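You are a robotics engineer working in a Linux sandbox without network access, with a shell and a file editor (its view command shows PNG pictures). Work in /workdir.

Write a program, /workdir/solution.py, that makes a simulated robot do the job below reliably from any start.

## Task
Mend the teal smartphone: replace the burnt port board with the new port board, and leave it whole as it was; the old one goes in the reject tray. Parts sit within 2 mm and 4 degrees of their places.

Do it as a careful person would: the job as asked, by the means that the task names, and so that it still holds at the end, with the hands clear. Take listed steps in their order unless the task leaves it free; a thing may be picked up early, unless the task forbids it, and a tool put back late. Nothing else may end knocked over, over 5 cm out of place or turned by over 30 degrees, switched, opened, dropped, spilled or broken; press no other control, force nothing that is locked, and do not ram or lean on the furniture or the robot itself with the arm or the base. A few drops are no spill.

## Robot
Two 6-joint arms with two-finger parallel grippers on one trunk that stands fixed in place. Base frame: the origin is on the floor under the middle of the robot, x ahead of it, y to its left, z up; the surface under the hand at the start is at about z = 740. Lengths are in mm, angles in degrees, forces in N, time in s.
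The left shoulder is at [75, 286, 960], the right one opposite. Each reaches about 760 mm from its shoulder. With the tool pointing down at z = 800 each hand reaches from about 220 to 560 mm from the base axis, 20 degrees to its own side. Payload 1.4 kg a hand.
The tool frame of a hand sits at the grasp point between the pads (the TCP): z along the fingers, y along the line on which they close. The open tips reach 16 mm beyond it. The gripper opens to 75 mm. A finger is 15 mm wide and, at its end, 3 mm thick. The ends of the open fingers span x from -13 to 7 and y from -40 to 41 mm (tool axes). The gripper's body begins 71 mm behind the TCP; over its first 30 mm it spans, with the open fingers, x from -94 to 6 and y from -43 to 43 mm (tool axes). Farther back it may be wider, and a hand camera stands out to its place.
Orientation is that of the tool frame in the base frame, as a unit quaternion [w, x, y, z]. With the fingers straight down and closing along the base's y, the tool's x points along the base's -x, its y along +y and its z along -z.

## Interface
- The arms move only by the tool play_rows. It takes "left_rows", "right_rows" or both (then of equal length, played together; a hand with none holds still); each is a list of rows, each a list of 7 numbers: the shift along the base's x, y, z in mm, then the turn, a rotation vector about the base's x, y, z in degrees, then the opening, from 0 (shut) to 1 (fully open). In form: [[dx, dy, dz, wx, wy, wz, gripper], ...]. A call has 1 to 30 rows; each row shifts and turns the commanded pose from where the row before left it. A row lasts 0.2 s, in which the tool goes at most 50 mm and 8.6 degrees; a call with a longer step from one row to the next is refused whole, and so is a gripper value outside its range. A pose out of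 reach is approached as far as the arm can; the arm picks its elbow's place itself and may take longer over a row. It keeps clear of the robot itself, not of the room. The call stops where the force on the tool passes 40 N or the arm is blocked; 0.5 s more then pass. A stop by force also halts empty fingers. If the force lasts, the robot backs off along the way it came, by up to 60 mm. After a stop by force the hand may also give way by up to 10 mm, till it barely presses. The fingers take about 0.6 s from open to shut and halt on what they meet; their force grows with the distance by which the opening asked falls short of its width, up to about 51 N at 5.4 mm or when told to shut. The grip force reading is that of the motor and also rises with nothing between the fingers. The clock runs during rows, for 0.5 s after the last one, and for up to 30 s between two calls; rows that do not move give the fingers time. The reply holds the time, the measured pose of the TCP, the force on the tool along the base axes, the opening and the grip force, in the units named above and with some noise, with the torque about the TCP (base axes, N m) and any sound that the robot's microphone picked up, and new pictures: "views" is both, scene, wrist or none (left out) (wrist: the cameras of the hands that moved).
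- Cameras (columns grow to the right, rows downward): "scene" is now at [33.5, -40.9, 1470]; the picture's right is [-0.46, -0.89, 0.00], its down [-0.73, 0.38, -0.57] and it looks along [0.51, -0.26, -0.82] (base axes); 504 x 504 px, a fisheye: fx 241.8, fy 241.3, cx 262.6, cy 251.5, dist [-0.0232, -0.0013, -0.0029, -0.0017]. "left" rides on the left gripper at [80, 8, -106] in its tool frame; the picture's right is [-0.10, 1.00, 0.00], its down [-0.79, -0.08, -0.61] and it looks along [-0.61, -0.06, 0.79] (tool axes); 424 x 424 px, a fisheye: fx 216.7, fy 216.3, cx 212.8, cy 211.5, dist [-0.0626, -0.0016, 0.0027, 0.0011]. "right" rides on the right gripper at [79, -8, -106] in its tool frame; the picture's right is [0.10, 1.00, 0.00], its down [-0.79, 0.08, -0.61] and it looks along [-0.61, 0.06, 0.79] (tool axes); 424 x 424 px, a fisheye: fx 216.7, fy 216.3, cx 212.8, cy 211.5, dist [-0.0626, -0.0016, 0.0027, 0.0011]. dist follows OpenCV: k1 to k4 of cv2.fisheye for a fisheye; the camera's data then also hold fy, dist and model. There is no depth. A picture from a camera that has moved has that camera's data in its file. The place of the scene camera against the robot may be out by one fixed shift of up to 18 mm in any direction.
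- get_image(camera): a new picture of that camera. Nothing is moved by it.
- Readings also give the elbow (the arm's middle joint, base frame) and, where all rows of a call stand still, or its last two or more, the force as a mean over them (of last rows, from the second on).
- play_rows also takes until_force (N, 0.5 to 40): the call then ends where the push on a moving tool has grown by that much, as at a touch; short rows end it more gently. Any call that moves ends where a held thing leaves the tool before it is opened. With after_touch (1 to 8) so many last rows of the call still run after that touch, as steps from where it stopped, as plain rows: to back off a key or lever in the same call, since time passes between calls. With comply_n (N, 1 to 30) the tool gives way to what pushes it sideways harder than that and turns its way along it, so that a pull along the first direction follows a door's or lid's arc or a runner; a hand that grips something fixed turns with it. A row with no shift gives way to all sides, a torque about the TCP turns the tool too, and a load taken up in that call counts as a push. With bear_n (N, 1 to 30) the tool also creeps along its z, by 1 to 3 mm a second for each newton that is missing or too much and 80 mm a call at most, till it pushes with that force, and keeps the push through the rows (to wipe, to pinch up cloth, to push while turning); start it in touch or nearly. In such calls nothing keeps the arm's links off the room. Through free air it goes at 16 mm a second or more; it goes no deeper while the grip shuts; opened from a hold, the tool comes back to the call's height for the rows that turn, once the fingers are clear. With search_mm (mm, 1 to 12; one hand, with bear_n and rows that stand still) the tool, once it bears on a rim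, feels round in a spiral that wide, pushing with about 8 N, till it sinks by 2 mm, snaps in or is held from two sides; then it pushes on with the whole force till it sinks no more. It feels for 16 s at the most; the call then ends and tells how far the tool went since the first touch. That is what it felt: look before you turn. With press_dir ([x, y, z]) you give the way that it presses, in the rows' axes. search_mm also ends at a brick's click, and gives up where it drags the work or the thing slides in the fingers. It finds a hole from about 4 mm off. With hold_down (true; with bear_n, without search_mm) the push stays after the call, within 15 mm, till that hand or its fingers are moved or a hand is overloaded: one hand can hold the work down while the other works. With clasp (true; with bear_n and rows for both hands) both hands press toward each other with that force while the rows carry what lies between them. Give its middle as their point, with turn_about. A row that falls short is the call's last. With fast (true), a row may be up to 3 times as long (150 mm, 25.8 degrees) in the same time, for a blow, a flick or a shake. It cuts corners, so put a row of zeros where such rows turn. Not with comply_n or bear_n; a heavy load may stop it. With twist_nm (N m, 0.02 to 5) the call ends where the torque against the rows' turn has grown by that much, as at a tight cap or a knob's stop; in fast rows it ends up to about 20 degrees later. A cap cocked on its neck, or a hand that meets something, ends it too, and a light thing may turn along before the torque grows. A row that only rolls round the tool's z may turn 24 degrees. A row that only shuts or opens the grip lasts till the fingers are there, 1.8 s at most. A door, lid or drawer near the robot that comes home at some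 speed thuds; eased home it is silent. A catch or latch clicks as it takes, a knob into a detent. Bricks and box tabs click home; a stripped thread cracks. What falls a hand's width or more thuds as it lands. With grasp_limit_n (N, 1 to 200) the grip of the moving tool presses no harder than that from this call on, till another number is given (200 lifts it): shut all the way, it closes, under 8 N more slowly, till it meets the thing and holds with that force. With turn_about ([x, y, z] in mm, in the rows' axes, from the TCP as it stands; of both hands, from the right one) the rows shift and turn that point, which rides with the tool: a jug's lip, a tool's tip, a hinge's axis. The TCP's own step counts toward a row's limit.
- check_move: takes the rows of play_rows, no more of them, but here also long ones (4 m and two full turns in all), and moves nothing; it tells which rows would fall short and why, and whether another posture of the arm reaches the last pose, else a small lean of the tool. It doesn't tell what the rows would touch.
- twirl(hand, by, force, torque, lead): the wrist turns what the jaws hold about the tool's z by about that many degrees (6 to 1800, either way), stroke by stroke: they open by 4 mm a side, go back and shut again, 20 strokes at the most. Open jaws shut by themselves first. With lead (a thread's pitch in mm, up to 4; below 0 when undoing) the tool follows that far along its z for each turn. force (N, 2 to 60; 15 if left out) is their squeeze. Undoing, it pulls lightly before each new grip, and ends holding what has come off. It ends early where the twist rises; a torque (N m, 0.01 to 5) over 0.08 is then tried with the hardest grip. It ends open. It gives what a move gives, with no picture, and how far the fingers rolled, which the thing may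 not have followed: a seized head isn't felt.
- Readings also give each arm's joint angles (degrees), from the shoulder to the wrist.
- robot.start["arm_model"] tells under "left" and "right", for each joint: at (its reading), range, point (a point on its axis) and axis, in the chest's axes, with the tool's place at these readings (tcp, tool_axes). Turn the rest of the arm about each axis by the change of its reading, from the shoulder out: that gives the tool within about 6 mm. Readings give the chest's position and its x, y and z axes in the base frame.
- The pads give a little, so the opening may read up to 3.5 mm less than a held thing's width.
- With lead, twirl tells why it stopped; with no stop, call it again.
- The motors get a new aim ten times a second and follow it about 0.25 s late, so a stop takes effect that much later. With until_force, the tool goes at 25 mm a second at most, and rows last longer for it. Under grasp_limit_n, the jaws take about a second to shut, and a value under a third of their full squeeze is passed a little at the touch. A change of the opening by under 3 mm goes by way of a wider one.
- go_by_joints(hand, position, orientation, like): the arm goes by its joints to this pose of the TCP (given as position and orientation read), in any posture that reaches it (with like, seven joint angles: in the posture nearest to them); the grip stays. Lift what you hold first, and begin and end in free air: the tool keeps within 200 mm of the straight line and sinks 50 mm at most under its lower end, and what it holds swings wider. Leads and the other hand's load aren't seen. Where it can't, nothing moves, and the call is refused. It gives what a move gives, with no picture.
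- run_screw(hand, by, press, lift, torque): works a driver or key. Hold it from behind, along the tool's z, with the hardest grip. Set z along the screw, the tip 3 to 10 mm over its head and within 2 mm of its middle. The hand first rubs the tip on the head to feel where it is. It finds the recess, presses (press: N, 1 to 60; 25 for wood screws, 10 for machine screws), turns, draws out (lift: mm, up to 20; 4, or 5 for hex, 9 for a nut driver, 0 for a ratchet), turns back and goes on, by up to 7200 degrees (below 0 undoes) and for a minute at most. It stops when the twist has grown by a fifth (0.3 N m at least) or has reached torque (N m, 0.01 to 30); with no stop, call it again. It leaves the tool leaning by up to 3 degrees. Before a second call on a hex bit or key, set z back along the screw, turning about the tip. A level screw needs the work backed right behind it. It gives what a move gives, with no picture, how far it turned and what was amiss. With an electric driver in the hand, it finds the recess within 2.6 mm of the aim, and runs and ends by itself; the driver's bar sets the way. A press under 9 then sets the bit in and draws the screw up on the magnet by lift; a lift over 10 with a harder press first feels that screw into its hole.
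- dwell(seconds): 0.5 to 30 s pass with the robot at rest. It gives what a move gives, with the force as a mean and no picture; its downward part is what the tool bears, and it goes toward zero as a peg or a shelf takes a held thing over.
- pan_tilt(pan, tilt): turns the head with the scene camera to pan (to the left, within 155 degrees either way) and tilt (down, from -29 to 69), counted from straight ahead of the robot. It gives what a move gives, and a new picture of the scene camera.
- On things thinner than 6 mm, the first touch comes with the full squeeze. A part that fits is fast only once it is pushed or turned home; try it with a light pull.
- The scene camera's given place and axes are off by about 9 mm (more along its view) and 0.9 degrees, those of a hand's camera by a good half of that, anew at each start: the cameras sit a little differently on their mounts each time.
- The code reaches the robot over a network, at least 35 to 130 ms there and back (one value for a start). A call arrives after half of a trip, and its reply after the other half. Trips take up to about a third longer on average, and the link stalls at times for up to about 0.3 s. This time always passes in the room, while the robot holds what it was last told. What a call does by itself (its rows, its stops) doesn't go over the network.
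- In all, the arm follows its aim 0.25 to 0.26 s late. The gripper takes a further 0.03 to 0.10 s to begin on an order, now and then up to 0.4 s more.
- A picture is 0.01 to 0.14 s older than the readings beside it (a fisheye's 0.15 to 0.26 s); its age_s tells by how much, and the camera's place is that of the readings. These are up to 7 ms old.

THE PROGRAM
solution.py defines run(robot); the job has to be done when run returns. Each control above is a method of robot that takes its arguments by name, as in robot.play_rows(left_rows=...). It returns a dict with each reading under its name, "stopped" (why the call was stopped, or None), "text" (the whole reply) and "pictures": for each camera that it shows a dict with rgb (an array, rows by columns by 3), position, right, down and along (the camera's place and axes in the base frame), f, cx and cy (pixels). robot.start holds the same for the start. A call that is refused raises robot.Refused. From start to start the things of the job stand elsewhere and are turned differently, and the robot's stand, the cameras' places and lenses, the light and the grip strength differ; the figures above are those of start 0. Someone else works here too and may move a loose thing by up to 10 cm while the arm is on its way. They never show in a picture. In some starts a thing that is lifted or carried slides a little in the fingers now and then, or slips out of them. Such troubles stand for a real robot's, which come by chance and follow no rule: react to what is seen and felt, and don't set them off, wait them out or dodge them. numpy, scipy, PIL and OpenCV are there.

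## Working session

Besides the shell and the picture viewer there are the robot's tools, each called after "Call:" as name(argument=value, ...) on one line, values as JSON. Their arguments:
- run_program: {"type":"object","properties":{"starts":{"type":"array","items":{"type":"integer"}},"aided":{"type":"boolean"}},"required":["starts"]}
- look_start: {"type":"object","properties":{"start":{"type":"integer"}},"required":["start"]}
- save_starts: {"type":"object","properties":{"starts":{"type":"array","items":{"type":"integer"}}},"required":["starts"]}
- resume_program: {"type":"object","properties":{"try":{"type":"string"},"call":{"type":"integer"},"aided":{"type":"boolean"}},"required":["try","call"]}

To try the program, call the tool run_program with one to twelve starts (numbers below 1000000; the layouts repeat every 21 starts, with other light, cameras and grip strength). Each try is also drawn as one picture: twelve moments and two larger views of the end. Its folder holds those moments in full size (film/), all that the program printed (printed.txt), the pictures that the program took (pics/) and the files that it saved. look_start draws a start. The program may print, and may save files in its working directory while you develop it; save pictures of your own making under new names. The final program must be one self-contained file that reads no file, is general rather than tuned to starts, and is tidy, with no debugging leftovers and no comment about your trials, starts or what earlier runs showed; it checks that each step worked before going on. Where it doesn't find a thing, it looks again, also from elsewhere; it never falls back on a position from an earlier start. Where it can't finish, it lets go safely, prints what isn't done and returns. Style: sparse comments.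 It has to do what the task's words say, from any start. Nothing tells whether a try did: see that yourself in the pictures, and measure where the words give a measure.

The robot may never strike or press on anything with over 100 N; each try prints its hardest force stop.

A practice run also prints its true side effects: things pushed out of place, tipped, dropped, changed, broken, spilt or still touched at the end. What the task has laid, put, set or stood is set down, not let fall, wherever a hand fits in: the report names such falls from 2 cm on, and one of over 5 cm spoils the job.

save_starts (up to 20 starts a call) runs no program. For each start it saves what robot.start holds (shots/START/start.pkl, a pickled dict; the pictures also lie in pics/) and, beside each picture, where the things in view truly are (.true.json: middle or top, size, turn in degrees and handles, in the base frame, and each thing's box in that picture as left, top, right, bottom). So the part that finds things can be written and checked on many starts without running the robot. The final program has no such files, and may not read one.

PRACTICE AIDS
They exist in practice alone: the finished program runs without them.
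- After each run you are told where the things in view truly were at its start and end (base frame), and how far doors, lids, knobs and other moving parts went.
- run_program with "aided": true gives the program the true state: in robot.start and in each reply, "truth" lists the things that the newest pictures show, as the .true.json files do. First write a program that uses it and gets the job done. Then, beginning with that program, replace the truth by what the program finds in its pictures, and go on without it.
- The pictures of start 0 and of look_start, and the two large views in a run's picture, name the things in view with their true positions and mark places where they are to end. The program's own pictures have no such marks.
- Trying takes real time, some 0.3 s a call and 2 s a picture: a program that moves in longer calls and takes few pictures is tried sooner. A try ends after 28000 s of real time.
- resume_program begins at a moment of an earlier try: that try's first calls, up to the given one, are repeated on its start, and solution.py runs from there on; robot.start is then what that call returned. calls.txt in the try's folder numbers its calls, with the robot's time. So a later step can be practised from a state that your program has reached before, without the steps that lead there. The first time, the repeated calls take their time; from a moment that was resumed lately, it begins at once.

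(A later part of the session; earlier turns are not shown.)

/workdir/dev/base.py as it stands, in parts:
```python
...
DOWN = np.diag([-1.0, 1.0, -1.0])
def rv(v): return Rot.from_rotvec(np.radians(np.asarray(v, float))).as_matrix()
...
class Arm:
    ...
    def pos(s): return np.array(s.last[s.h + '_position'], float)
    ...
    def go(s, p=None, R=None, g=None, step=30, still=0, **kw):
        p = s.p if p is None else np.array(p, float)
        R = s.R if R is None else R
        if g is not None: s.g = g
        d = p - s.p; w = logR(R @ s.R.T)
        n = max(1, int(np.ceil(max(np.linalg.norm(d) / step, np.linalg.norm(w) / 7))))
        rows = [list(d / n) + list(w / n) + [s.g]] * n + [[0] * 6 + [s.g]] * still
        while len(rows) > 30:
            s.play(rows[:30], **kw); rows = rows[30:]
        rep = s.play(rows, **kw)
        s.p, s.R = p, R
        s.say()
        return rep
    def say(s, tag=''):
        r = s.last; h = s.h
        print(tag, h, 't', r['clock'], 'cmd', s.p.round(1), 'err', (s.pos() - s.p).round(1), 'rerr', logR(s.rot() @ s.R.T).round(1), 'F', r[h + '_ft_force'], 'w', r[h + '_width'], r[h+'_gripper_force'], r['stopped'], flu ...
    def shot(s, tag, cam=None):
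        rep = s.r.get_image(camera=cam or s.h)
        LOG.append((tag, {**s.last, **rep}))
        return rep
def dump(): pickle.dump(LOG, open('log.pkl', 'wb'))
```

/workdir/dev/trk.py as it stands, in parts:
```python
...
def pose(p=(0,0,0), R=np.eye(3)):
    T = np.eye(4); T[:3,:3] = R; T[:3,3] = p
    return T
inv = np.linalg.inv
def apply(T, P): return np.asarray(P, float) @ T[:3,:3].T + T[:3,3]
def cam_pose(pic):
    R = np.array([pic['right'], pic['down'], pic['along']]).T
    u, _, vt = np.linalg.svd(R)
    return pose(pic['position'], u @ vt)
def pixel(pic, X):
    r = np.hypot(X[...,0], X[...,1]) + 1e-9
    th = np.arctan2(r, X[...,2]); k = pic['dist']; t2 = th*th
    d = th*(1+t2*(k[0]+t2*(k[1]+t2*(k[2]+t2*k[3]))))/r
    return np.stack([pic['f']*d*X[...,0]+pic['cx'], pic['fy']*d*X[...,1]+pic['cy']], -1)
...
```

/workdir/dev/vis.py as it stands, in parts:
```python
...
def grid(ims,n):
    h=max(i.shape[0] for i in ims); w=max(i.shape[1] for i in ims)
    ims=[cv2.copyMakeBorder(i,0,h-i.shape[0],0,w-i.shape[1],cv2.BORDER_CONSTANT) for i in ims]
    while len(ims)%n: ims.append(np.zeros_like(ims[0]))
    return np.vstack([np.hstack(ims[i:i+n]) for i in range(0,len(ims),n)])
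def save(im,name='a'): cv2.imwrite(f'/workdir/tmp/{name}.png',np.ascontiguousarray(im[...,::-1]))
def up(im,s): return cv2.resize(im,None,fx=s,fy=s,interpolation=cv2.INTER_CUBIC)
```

View /workdir/tmp/a.png

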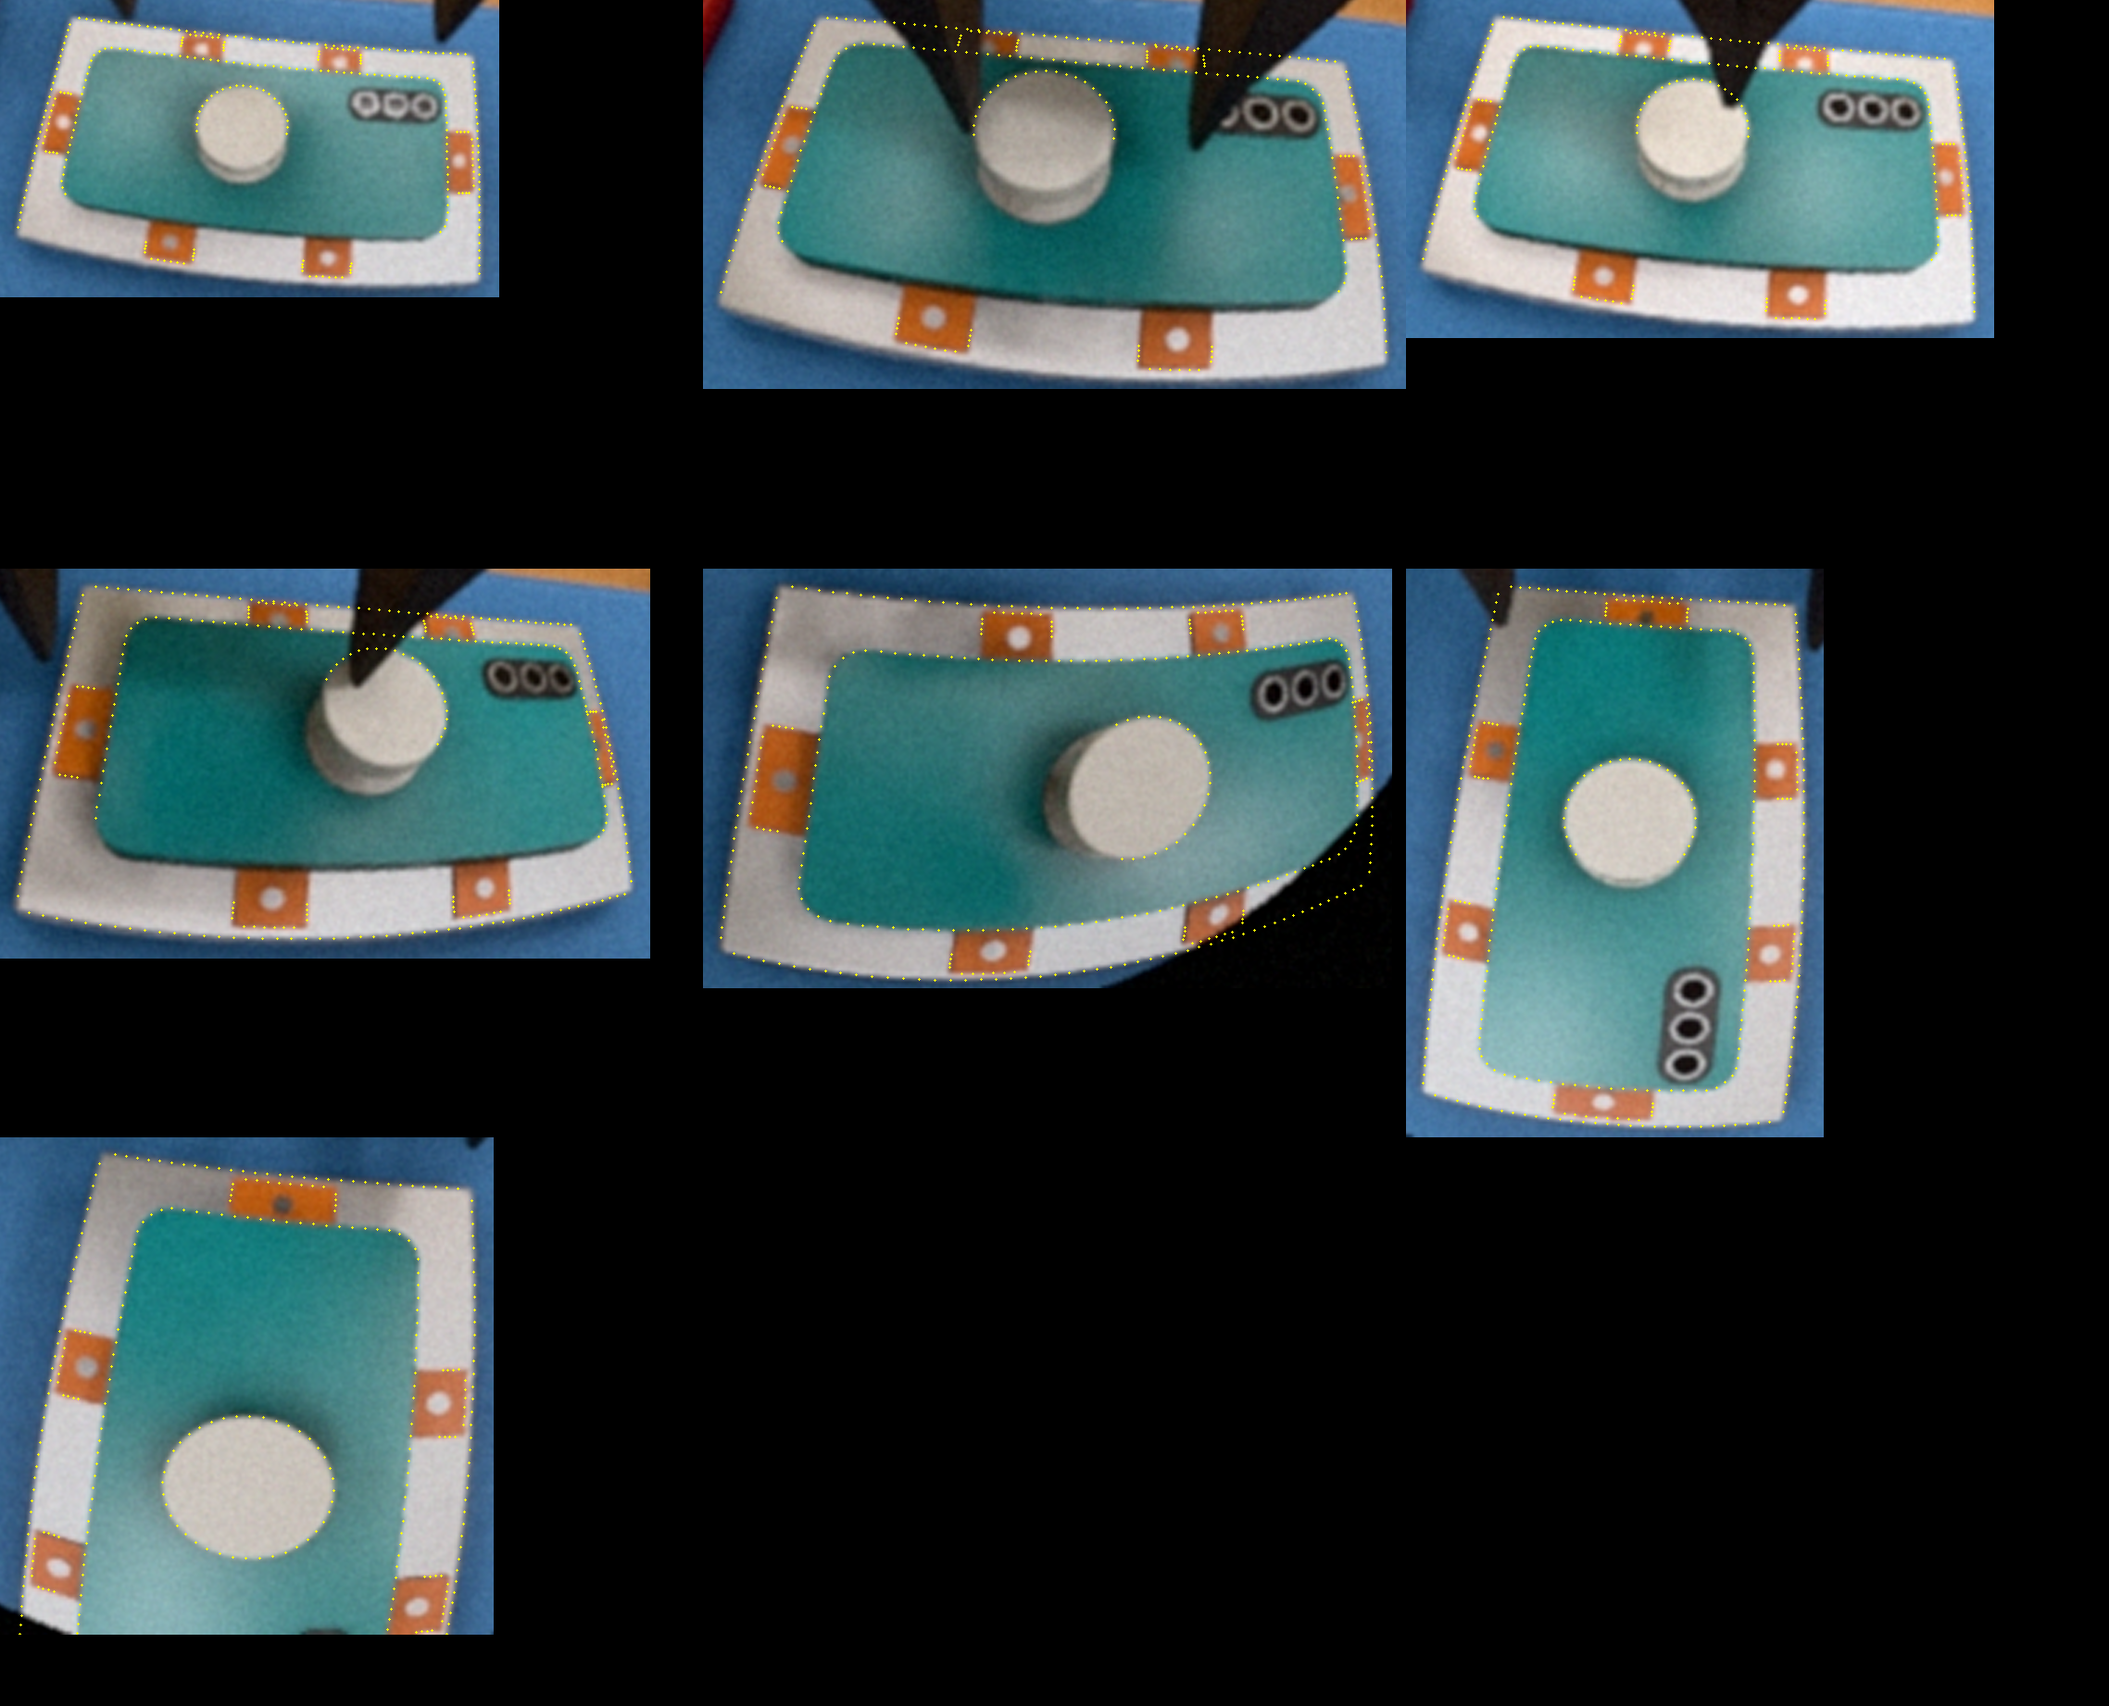

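```bash
cd /workdir; cat > dev/f1.py <<'E'
import sys; sys.path.insert(0,'dev')
from ba import *
from vis import grid, save, up
import pickle
def q2R(q): return Rot.from_quat([q[1], q[2], q[3], q[0]]).as_matrix()
ims=[]
for i in (0,2,3,7,10,12):
    s=pickle.load(open(f'shots/{i}/start.pkl','rb'))
    p=s['pictures']['right']
    T=inv(cam_pose(p))@pose(s['right_position'],q2R(s['right_orientation']))
    print(inv(T)[:3].round(3).tolist(), p['f'],p['cx'],p['cy'],p['dist'])
    S=4
    im=up((255*(p['rgb']/255.)**0.6).astype(np.uint8),S)
    for y in (-37.5,37.5):
        for x,z,c in ((7,16,(255,0,0)),(-13,16,(0,255,0)),(0,0,(255,255,0)),(0,16,(255,0,255))):
            a=(pixel(p,apply(T,[x,y,z]))+0.5)*S-0.5
            cv2.circle(im,tuple(np.round(a).astype(int)),3,c,-1)
    ims.append(im[150*S:310*S,70*S:330*S][::-1,::-1])
save(grid(ims,2))
E
python3 dev/f1.py
```

```text
[[0.1, -0.788, -0.608, 78.79], [0.995, 0.079, 0.061, -7.775], [-0.0, -0.611, 0.791, -106.9]] 216.7 212.8 211.5 [-0.0626 -0.0016  0.0027  0.0011]
[[0.097, -0.788, -0.609, 79.348], [0.995, 0.076, 0.06, -8.027], [-0.001, -0.611, 0.791, -106.91]] 216.7 212.8 211.5 [-0.0626 -0.0016  0.0027  0.0011]
[[0.099, -0.787, -0.609, 80.6], [0.995, 0.078, 0.061, -8.242], [-0.001, -0.612, 0.791, -105.888]] 216.7 212.8 211.5 [-0.0626 -0.0016  0.0027  0.0011]
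[[0.096, -0.786, -0.611, 79.159], [0.995, 0.076, 0.058, -7.485], [0.001, -0.614, 0.789, -106.991]] 216.7 212.8 211.5 [-0.0626 -0.0016  0.0027  0.0011]
[[0.097, -0.787, -0.609, 79.759], [0.995, 0.076, 0.06, -7.459], [-0.001, -0.612, 0.791, -107.127]] 216.7 212.8 211.5 [-0.0626 -0.0016  0.0027  0.0011]
[[0.097, -0.788, -0.608, 79.735], [0.995, 0.077, 0.059, -8.242], [0.0, -0.611, 0.792, -106.552]] 216.7 212.8 211.5 [-0.0626 -0.0016  0.0027  0.0011]
```

View /workdir/tmp/a.png

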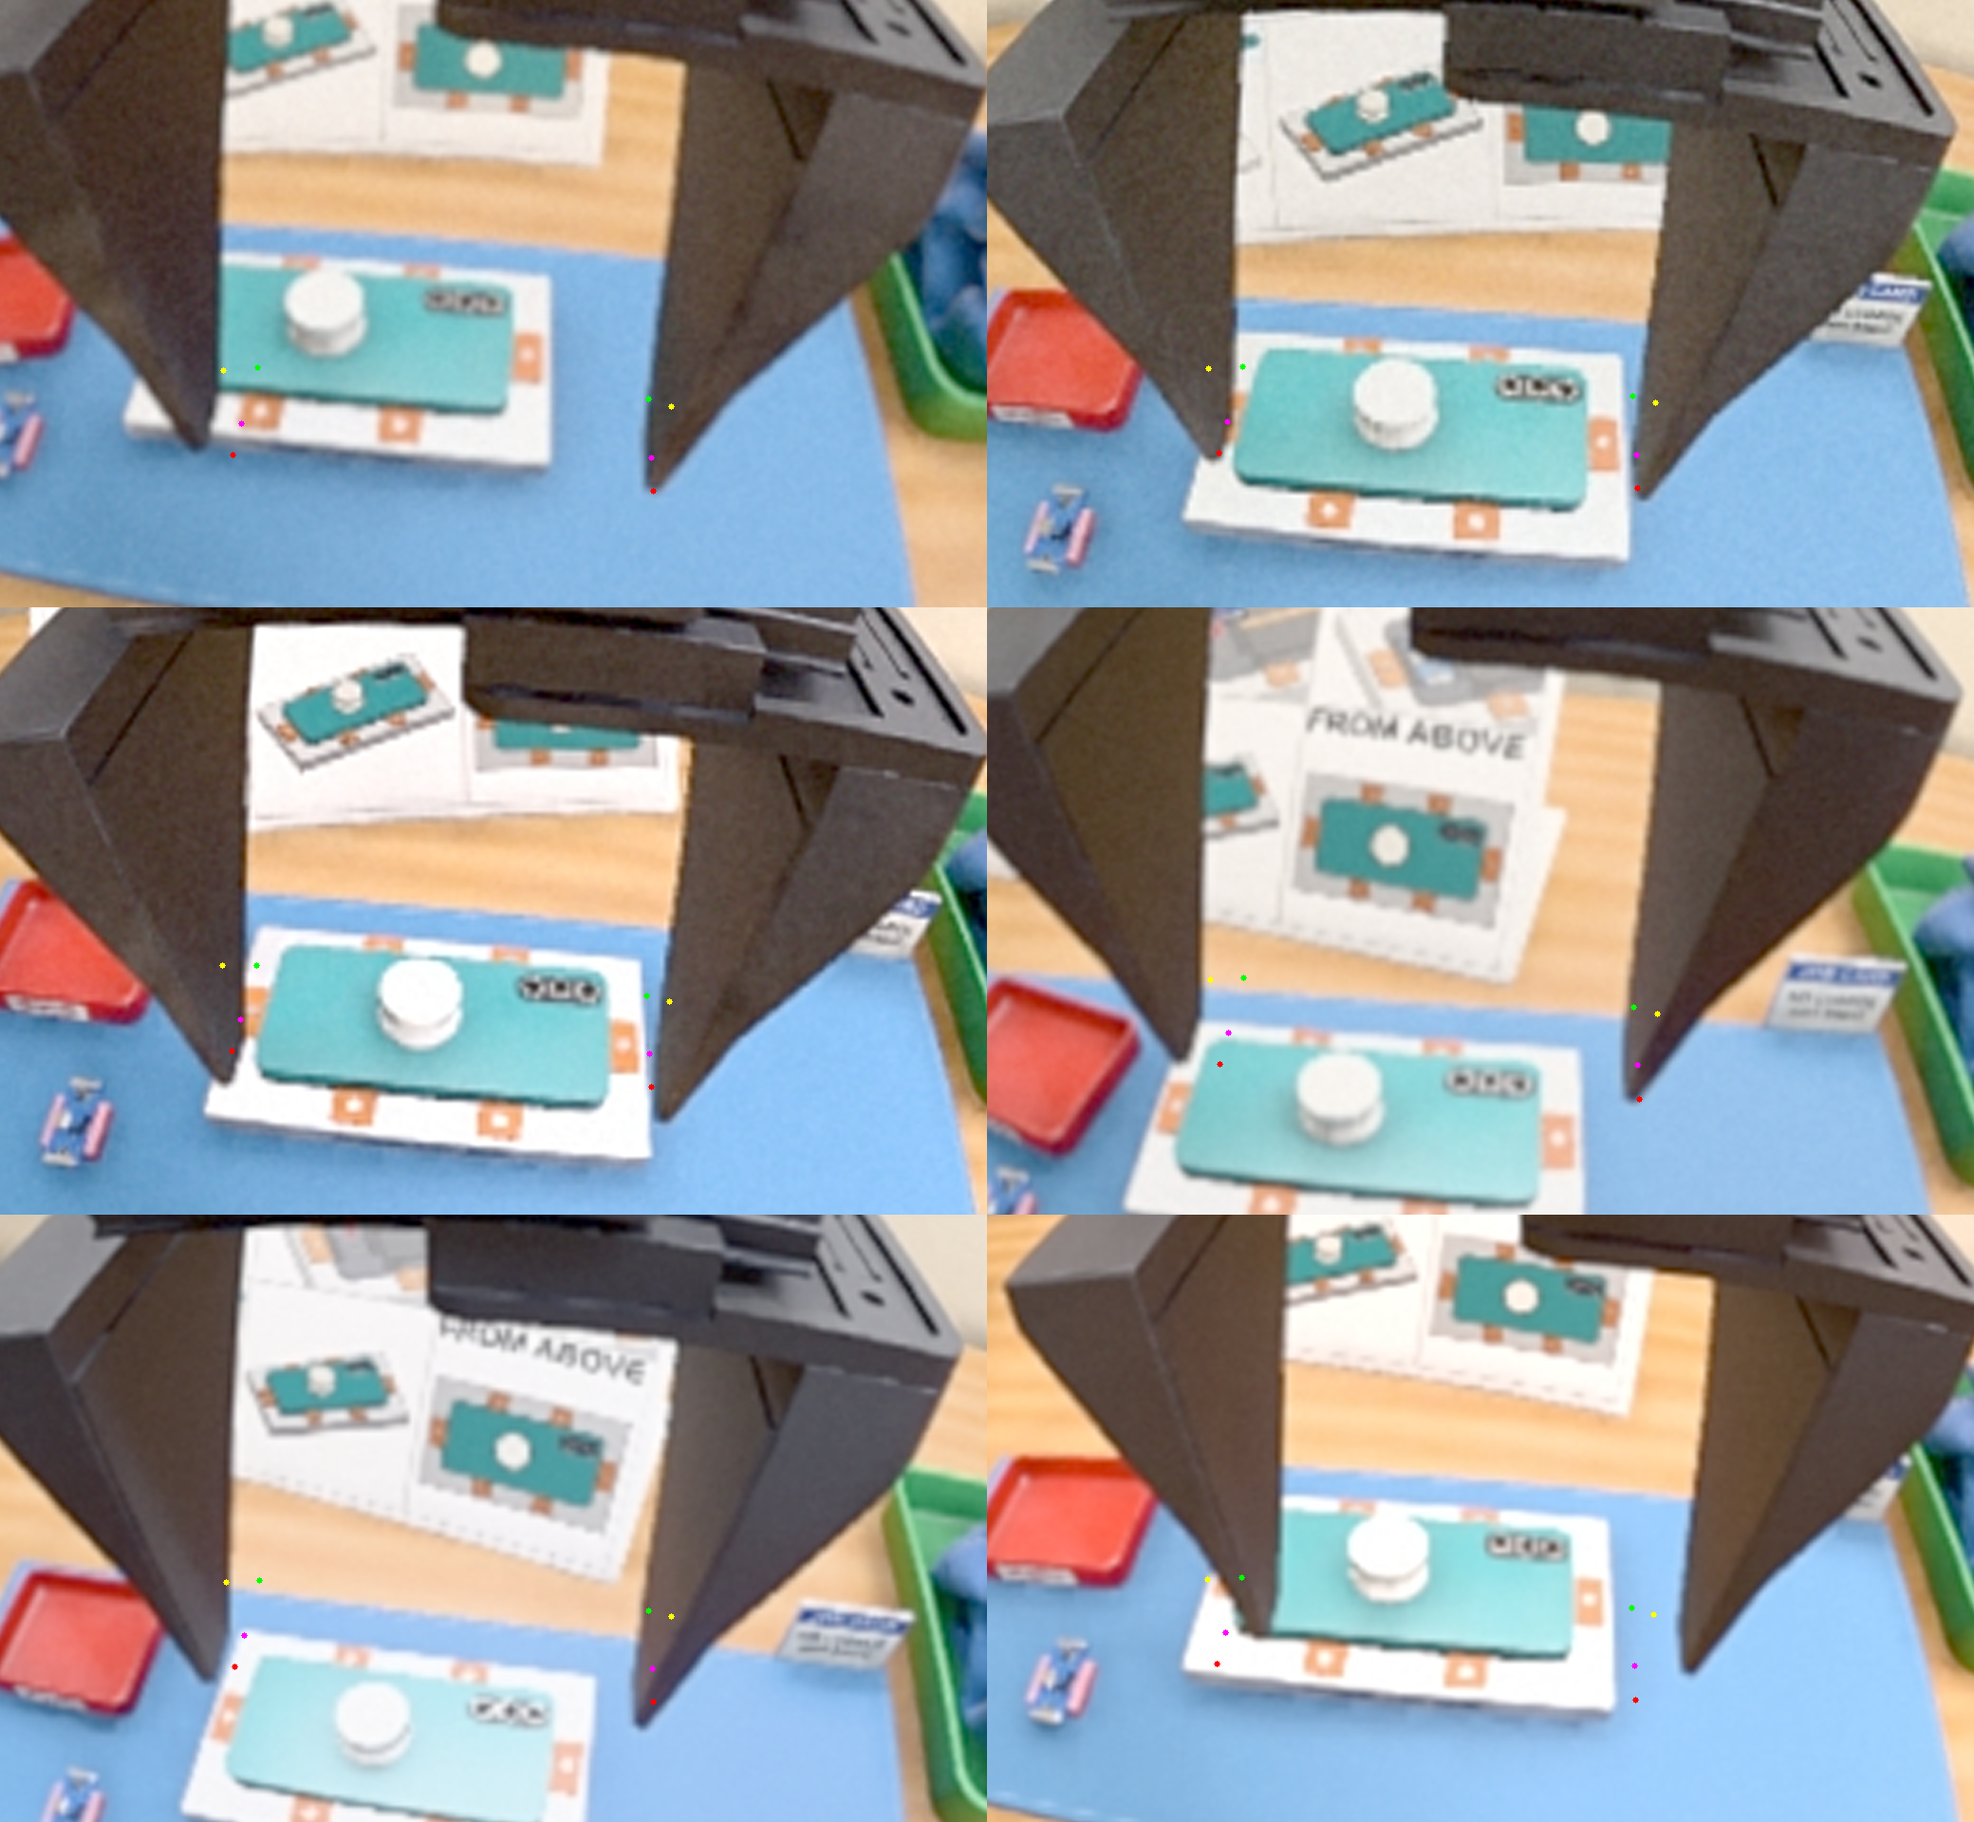

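```bash
cd /workdir; python3 - <<'E'
s=open('dev/base.py').read()
s=s.replace("        s.p, s.R = p, R\n","        s.p, s.R = p, R\n        rep['cmd'] = (p.copy(), R.copy())\n")
s=s.replace("    def say(","    def home(s, p, n=3, **kw):\n        p=np.array(p,float); s.go(p, still=2, **kw)\n        for i in range(n): s.go(s.p+p-s.pos(), still=2)\n    def say(")
open('dev/base.py','w').write(s)
E
cat > dev/e2.py <<'E'
def run(robot):
    R, L = Arm(robot, 'right'), Arm(robot, 'left')
    L.go([280, 300, 1000])
    R.go([403,-105,860], DOWN, still=3); R.shot('a')
    R.home([403,-105,797]); R.shot('a')
    R.go(g=0, still=5); R.shot('a')
    for i in range(14):
        R.go(R.p+[0,0,6], still=2)
    R.shot('a')
    R.go([400,-115,880], still=2); R.shot('a')
    R.go([380,-305,880], still=2); R.shot('a')
    R.go([380,-305,800], still=2); R.shot('a')
    R.go([380,-305,755], step=5, still=2); R.shot('a')
    R.go([380,-305,770], g=0, still=1);
    R.go(g=1, still=4); R.shot('a')
    R.go(R.p+[0,0,90], g=1, still=2); R.shot('a')
    for p in ([405,-55,850],[405,-55,800],[450,-55,795],[480,-55,795],[480,-115,795]):
        R.go(p, still=3); r=R.shot('in')
    print([t for t in r['truth'] if 'shirt' not in t['name']])
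    R.go([405,-55,850], rv([0,0,90])@DOWN, still=3); R.shot('in')
    R.go([405,-55,800], still=3); R.shot('in')
    R.go([405,-10,795], still=3); R.shot('in')
    R.go([405,20,795], still=3); R.shot('in')
    R.go([405,-55,830], still=3); R.shot('s')
    rs=np.random.RandomState(0)
    for ax in range(3):
        for d in [2]*5+[-2]*10+[2]*10+[-2]*5:
            R.go(R.p+d*np.eye(3)[ax], still=1)
            if ax==2 or rs.rand()<0.4: R.shot('s')
    dump()
E
cat dev/base.py dev/e2.py > solution.py
```

```text
(no output)
```

Call:
run_program(starts=[5], aided=true)

```text
start 5: the program ran to its end; ended at 152 s after 197 calls; force stops 0; side effects: none; picture: runs/005_start5/film.png
truly, at the start (base frame, mm): new port board middle [335.0, 50.0, 759.0], turned -90.0 degrees; back cover middle [405.0, -115.0, 782.0], turned -90.0 degrees; scrap top [440.0, 90.0, 752.0], turned -90.0 degrees; phone holder middle [405.0, -115.0, 761.0], turned -90.0 degrees; blue job board middle [385.0, -115.0, 772.0], turned -90.0 degrees; reject tray middle [440.0, 90.0, 759.0], turned -90.0 degrees; folded blue t-shirt middle [301.0, 399.0, 769.0], turned -179.0 degrees; folded blue t-shirt middle [305.0, 393.0, 749.0], turned 179.0 degrees; blue t-shirt middle [512.0, -545.0, 796.0], its own corners (two of the hem, then the upper outer ends) [[449.0, -605.0, 745.0], [497.0, -598.0, 745.0], [631.0, -550.0, 745.0], [512.0, -640.0, 745.0]], the middle of its top edge [579.0, -540.0, 815.0], 11% lying open; phone repair leaflet middle [691.0, -18.0, 873.0], turned -90.0 degrees; wash tub middle [521.0, -545.0, 762.0], turned 90.0 degrees
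truly, at the end (base frame, mm): new port board middle [335.0, 50.0, 759.0], turned -90.0 degrees; speaker box middle [405.0, -52.0, 772.0], turned -90.0 degrees; back cover middle [385.0, -312.0, 762.0], turned -90.0 degrees; scrap top [440.0, 90.0, 752.0], turned -90.0 degrees; phone holder middle [405.0, -115.0, 761.0], turned -90.0 degrees; blue job board middle [385.0, -115.0, 772.0], turned -90.0 degrees; reject tray middle [440.0, 90.0, 759.0], turned -90.0 degrees; folded blue t-shirt middle [301.0, 399.0, 769.0], turned -179.0 degrees; folded blue t-shirt middle [305.0, 393.0, 749.0], turned 179.0 degrees; phone repair leaflet middle [691.0, -18.0, 873.0], turned -90.0 degrees; red t-shirt middle [600.0, 449.0, 788.0], its own corners (two of the hem, then the upper outer ends) [[714.0, 400.0, 746.0], [594.0, 406.0, 746.0], [616.0, 357.0, 746.0], [697.0, 487.0, 777.0]], the middle of its top edge [652.0, 464.0, 824.0], 12% lying open; wash tub middle [602.0, 458.0, 762.0], turned 90.0 degrees
4 cmd [405. -55. 832.] err [-3.4  0.6 -3.3] rerr [-0.6  0.9 -0.3] F [0.3, 1.0, -0.9] w 75.0 0.1 None
 right t 131.5 cmd [405. -55. 830.] err [-2.5  1.4 -1.5] rerr [-0.4  0.7 -0.3] F [1.9, 2.0, -0.3] w 75.0 0.0 None
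 right t 132.5 cmd [405. -55. 828.] err [-0.7  2.9 -0.1] rerr [ 0.   0.3 -0.3] F [0.8, 2.1, 0.4] w 75.0 0.0 None
 right t 133.5 cmd [405. -55. 826.] err [-0.1  2.9  1.2] rerr [ 0.1  0.2 -0.4] F [0.9, 1.1, 0.8] w 75.0 0.1 None
 right t 134.6 cmd [405. -55. 824.] err [0.4 3.2 1.9] rerr [ 0.2 -0.  -0.3] F [0.2, 2.3, 0.5] w 75.0 0.1 None
 right t 135.6 cmd [405. -55. 822.] err [0.1 2.8 2.5] rerr [ 0.2 -0.  -0.4] F [0.9, 1.2, 1.9] w 75.0 0.0 None
 right t 136.7 cmd [405. -55. 820.] err [-0.3  2.5  2.6] rerr [ 0.2 -0.  -0.4] F [-0.1, 0.7, 0.9] w 75.0 0.1 None
 right t 137.7 cmd [405. -55. 822.] err [-0.3  2.4  0.7] rerr [ 0.2 -0.  -0.4] F [1.7, 2.4, 0.8] w 75.0 0.0 None
 right t 138.8 cmd [405. -55. 824.] err [-0.7  2.2 -1.2] rerr [ 0.1  0.1 -0.4] F [-0.7, -0.8, 0.0] w 75.0 0.0 None
 right t 139.8 cmd [405. -55. 826.] err [-1.   1.7 -3.1] rerr [ 0.   0.2 -0.4] F [-0.2, 0.6, 0.8] w 75.0 0.0 None
 right t 140.8 cmd [405. -55. 828.] err [-2.6  0.5 -4.8] rerr [-0.3  0.5 -0.4] F [-0.9, -0.5, -0.4] w 75.0 0.1 None
 right t 141.9 cmd [405. -55. 830.] err [-3.2 -0.5 -6. ] rerr [-0.3  0.8 -0.3] F [-1.8, -0.6, -0.8] w 75.0 0.0 None
 right t 142.9 cmd [405. -55. 832.] err [-3.  -0.2 -7. ] rerr [-0.3  0.8 -0.3] F [-1.7, -1.1, -1.1] w 75.0 0.1 None
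 right t 144.0 cmd [405. -55. 834.] err [-2.4  0.  -6.8] rerr [-0.5  0.8 -0.3] F [-1.0, -0.5, -1.8] w 75.0 0.1 None
 right t 145.0 cmd [405. -55. 836.] err [-2.8  0.1 -8. ] rerr [-0.5  0.8 -0.3] F [-0.5, -0.5, -1.5] w 75.0 0.2 None
 right t 146.1 cmd [405. -55. 838.] err [-3.1 -0.5 -8.9] rerr [-0.6  1.  -0.3] F [-1.2, 0.0, -1.7] w 75.0 0.0 None
 right t 147.1 cmd [405. -55. 840.] err [ -4.1  -0.4 -10.1] rerr [-0.8  1.1 -0.3] F [-0.7, -0.4, -1.3] w 75.0 0.2 None
 right t 148.2 cmd [405. -55. 838.] err [-3.7 -0.5 -8.1] rerr [-0.8  1.1 -0.3] F [-1.5, 0.0, -1.7] w 75.0 0.0 None
 right t 149.2 cmd [405. -55. 836.] err [-3.4 -0.5 -6.1] rerr [-0.7  1.1 -0.3] F [0.3, 0.8, -0.9] w 75.0 0.1 None
 right t 150.2 cmd [405. -55. 834.] err [-3.1  0.3 -4.2] rerr [-0.6  0.9 -0.3] F [1.9, 1.1, -0.5] w 75.0 0.1 None
 right t 151.3 cmd [405. -55. 832.] err [-1.9  1.3 -2.4] rerr [-0.3  0.6 -0.3] F [2.2, 2.1, 0.6] w 75.0 0.0 None
 right t 152.3 cmd [405. -55. 830.] err [-1.   1.6 -0.9] rerr [-0.2  0.5 -0.3] F [1.1, 0.7, 1.0] w 75.0 0.0 None
```

```bash
cd /workdir; head -42 runs/005_start5/printed.txt | cut -c1-500;  python3 - <<'E'
import sys; sys.path.insert(0,'dev')
from vis import *
L=pickle.load(open('runs/005_start5/log.pkl','rb'))
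ims=[r['pictures']['right']['rgb'][::-1,::-1] for t,r in L if t=='in']
save(grid([up(ims[i][130:410,70:400],2.8) for i in (1,2,4,6)],2))
E
```

```text
 left t 2.4 cmd [ 280.  300. 1000.] err [ 1.3  1.6 -5.1] rerr [0.8 0.6 0.1] F [0.0, -0.6, -2.0] w 75.0 0.0 None
 right t 4.7 cmd [ 403. -105.  860.] err [-2.3 -1.4  1.5] rerr [0.6 0.2 0.2] F [-3.8, -2.4, -0.2] w 75.0 0.0 None
 right t 6.4 cmd [ 403. -105.  797.] err [2.8 0.3 6.3] rerr [ 0.5 -0.6  0.2] F [0.3, -0.2, 1.5] w 75.0 0.2 None
 right t 7.6 cmd [ 400.2 -105.3  790.7] err [ 3.  -0.4  6.4] rerr [ 0.5 -0.5  0.2] F [-0.7, -0.1, 1.7] w 75.0 0.1 None
 right t 8.7 cmd [ 400.  -104.6  790.6] err [ 2.9 -0.9  6.1] rerr [ 0.5 -0.5  0.3] F [0.7, 0.0, 1.6] w 75.0 0.1 None
 right t 9.9 cmd [ 400.1 -104.1  790.9] err [ 2.7 -1.3  5.7] rerr [ 0.5 -0.5  0.3] F [0.5, -0.3, 1.8] w 75.0 0.0 None
 right t 12.2 cmd [ 400.1 -104.1  790.9] err [ 2.3 -0.7  4.9] rerr [ 0.6 -0.3 -0.1] F [-1.8, -0.8, 1.1] w 33.5 57.0 None
 right t 13.4 cmd [ 400.1 -104.1  796.9] err [ 1.8 -0.6 -0.7] rerr [ 0.6 -0.2 -0.1] F [-1.1, -0.9, -1.0] w 33.5 57.0 None
 right t 14.6 cmd [ 400.1 -104.1  802.9] err [ 1.4 -0.9 -6.3] rerr [ 0.5 -0.1 -0.1] F [-0.9, -1.1, -3.3] w 33.5 56.8 None
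   >> ['heard: pop']
 right t 15.7 cmd [ 400.1 -104.1  808.9] err [ 1.2 -1.4 -9.1] rerr [ 0.3  0.2 -0.1] F [0.8, -0.3, -1.3] w 33.5 56.8 None
 right t 16.9 cmd [ 400.1 -104.1  814.9] err [ -1.7  -2.5 -10.5] rerr [ 0.   0.9 -0.1] F [-0.5, 0.1, -2.2] w 33.5 56.8 None
 right t 18.1 cmd [ 400.1 -104.1  820.9] err [ -3.4  -3.3 -10.3] rerr [-0.2  1.4 -0.1] F [-0.6, -0.2, -2.3] w 33.5 56.9 None
 right t 19.3 cmd [ 400.1 -104.1  826.9] err [ -3.6  -3.1 -10.6] rerr [-0.3  1.4  0. ] F [0.4, -0.8, -2.9] w 33.5 56.7 None
 right t 20.4 cmd [ 400.1 -104.1  832.9] err [ -3.5  -2.8 -10.6] rerr [-0.2  1.3  0. ] F [0.0, 0.1, -1.9] w 33.5 57.1 None
 right t 21.6 cmd [ 400.1 -104.1  838.9] err [ -2.8  -2.7 -10.5] rerr [-0.3  1.4  0. ] F [-0.4, -0.1, -1.8] w 33.5 57.2 None
 right t 22.8 cmd [ 400.1 -104.1  844.9] err [ -2.4  -2.6 -10.5] rerr [-0.2  1.3  0. ] F [0.4, -0.4, -1.8] w 33.5 56.7 None
 right t 23.9 cmd [ 400.1 -104.1  850.9] err [ -2.9  -2.3 -10.7] rerr [-0.3  1.4  0. ] F [-0.5, 0.4, -2.2] w 33.5 57.1 None
 right t 25.1 cmd [ 400.1 -104.1  856.9] err [ -2.1  -1.6 -12. ] rerr [-0.3  1.4  0.1] F [0.7, -0.8, -2.4] w 33.5 56.9 None
 right t 26.3 cmd [ 400.1 -104.1  862.9] err [ -2.5  -2.  -10.4] rerr [-0.2  1.3  0.1] F [0.0, -1.0, -3.0] w 33.5 56.8 None
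 right t 27.5 cmd [ 400.1 -104.1  868.9] err [ -2.8  -1.8 -11. ] rerr [-0.3  1.4  0.1] F [0.5, 0.4, -2.6] w 33.5 56.7 None
 right t 28.6 cmd [ 400.1 -104.1  874.9] err [-1.8 -1.4 -9.6] rerr [-0.2  1.3  0.1] F [0.4, 0.1, -1.8] w 33.5 56.5 None
 right t 29.9 cmd [ 400. -115.  880.] err [ 1.   4.5 -7.1] rerr [ 0.2  0.5 -0.2] F [3.4, 1.9, -1.0] w 33.5 57.2 None
 right t 32.3 cmd [ 380. -305.  880.] err [-0.5  0.7 -2.2] rerr [-0.1  0.9 -0.5] F [4.1, 1.0, -0.1] w 33.5 56.6 None
 right t 34.0 cmd [ 380. -305.  800.] err [2.  0.4 5.5] rerr [-0.1 -0.6 -0.2] F [-0.2, -0.1, 1.2] w 33.5 56.8 None
 right t 36.8 cmd [ 380. -305.  755.] err [ 3.1  0.  19.5] rerr [ 0.2 -0.6 -0.1] F [-4.8, 0.4, 11.5] w 33.5 57.4 None
 right t 37.9 cmd [ 380. -305.  770.] err [3.1 0.8 5.3] rerr [ 0.2 -0.6  0. ] F [-1.6, 0.0, 2.6] w 33.5 57.1 None
 right t 39.8 cmd [ 380. -305.  770.] err [3.5 0.5 5.2] rerr [ 0.2 -0.7 -0.1] F [0.3, 0.6, 1.8] w 75.0 0.1 None
 right t 41.5 cmd [ 380. -305.  860.] err [-4.5  0.1 -5.6] rerr [ 0.2  0.7 -0.2] F [-0.4, 0.4, -2.2] w 75.0 0.0 None
 right t 44.5 cmd [405. -55. 850.] err [-2.2  0.9  3.6] rerr [ 1.  -0.3  0.2] F [-3.3, -2.7, -1.5] w 75.0 0.1 None
 right t 46.1 cmd [405. -55. 800.] err [1.9 4.4 9.4] rerr [ 1.1 -0.6  0.2] F [-0.1, -0.4, 1.5] w 75.0 0.0 None
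 right t 47.8 cmd [450. -55. 795.] err [-1.8  5.4  5.2] rerr [ 1.  -0.6 -0.2] F [-7.3, -3.3, 0.4] w 75.0 0.0 None
 right t 49.2 cmd [480. -55. 795.] err [0.3 4.3 6.6] rerr [ 1.  -0.6 -0.3] F [-6.7, -3.0, 0.3] w 75.0 0.0 None
 right t 50.9 cmd [ 480. -115.  795.] err [-2.8  2.7 -6. ] rerr [ 0.2  0.7 -0.5] F [6.3, 1.8, -0.6] w 75.0 0.1 None
[{'name': 'new port board', 'centre': [335.0, 50.0, 759.0], 'size': [20.0, 46.0, 3.0], 'yaw': -90.0, 'tilt': 0, 'foot_top_z': [757.0, 760.0]}, {'name': 'speaker box', 'centre': [405.0, -52.0, 772.0], 'size': [26.0, 52.0, 4.0], 'yaw': -90.0, 'tilt': 0, 'foot_top_z': [770.0, 774.0]}, {'name': 'back cover', 'centre': [385.0, -312.0, 762.0], 'size': [160.0, 75.0, 29.0], 'yaw': -90.0, 'tilt': 0, 'foot_top_z': [748.0, 777.0]}, {'name': 'scrap', 'top': [440.0, 90.0, 752.0], 'size': [104.0, 79.0], 'yaw'
 right t 54.7 cmd [405. -55. 850.] err [-0.4 -1.5 -6.6] rerr [-0.2  0.9 -0.6] F [3.9, 3.2, -0.5] w 75.0 0.0 None
 right t 56.4 cmd [405. -55. 800.] err [1.9 0.8 9.2] rerr [ 0.7 -0.6 -0.6] F [0.9, -0.9, 0.1] w 75.0 0.0 None
 right t 58.0 cmd [405. -10. 795.] err [-0.6  1.6  4.9] rerr [ 0.6 -0.2  0. ] F [-3.9, -5.0, 0.9] w 75.0 0.1 None
 right t 59.5 cmd [405.  20. 795.] err [0.1 1.8 2.2] rerr [ 0.6 -0.2  0.2] F [-4.8, -5.9, -0.5] w 75.0 0.2 None
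 right t 61.3 cmd [405. -55. 830.] err [ 0.7  1.7 -5.4] rerr [-0.4  0.7 -0.5] F [3.6, 3.1, -0.7] w 75.0 0.0 None
 right t 62.3 cmd [407. -55. 830.] err [-1.2  1.5 -5.3] rerr [-0.4  0.7 -0.4] F [1.9, 2.7, -1.1] w 75.0 0.0 None
 right t 63.3 cmd [409. -55. 830.] err [-2.8  1.  -5.4] rerr [-0.4  0.7 -0.4] F [0.3, -0.1, -0.4] w 75.0 0.1 None
```

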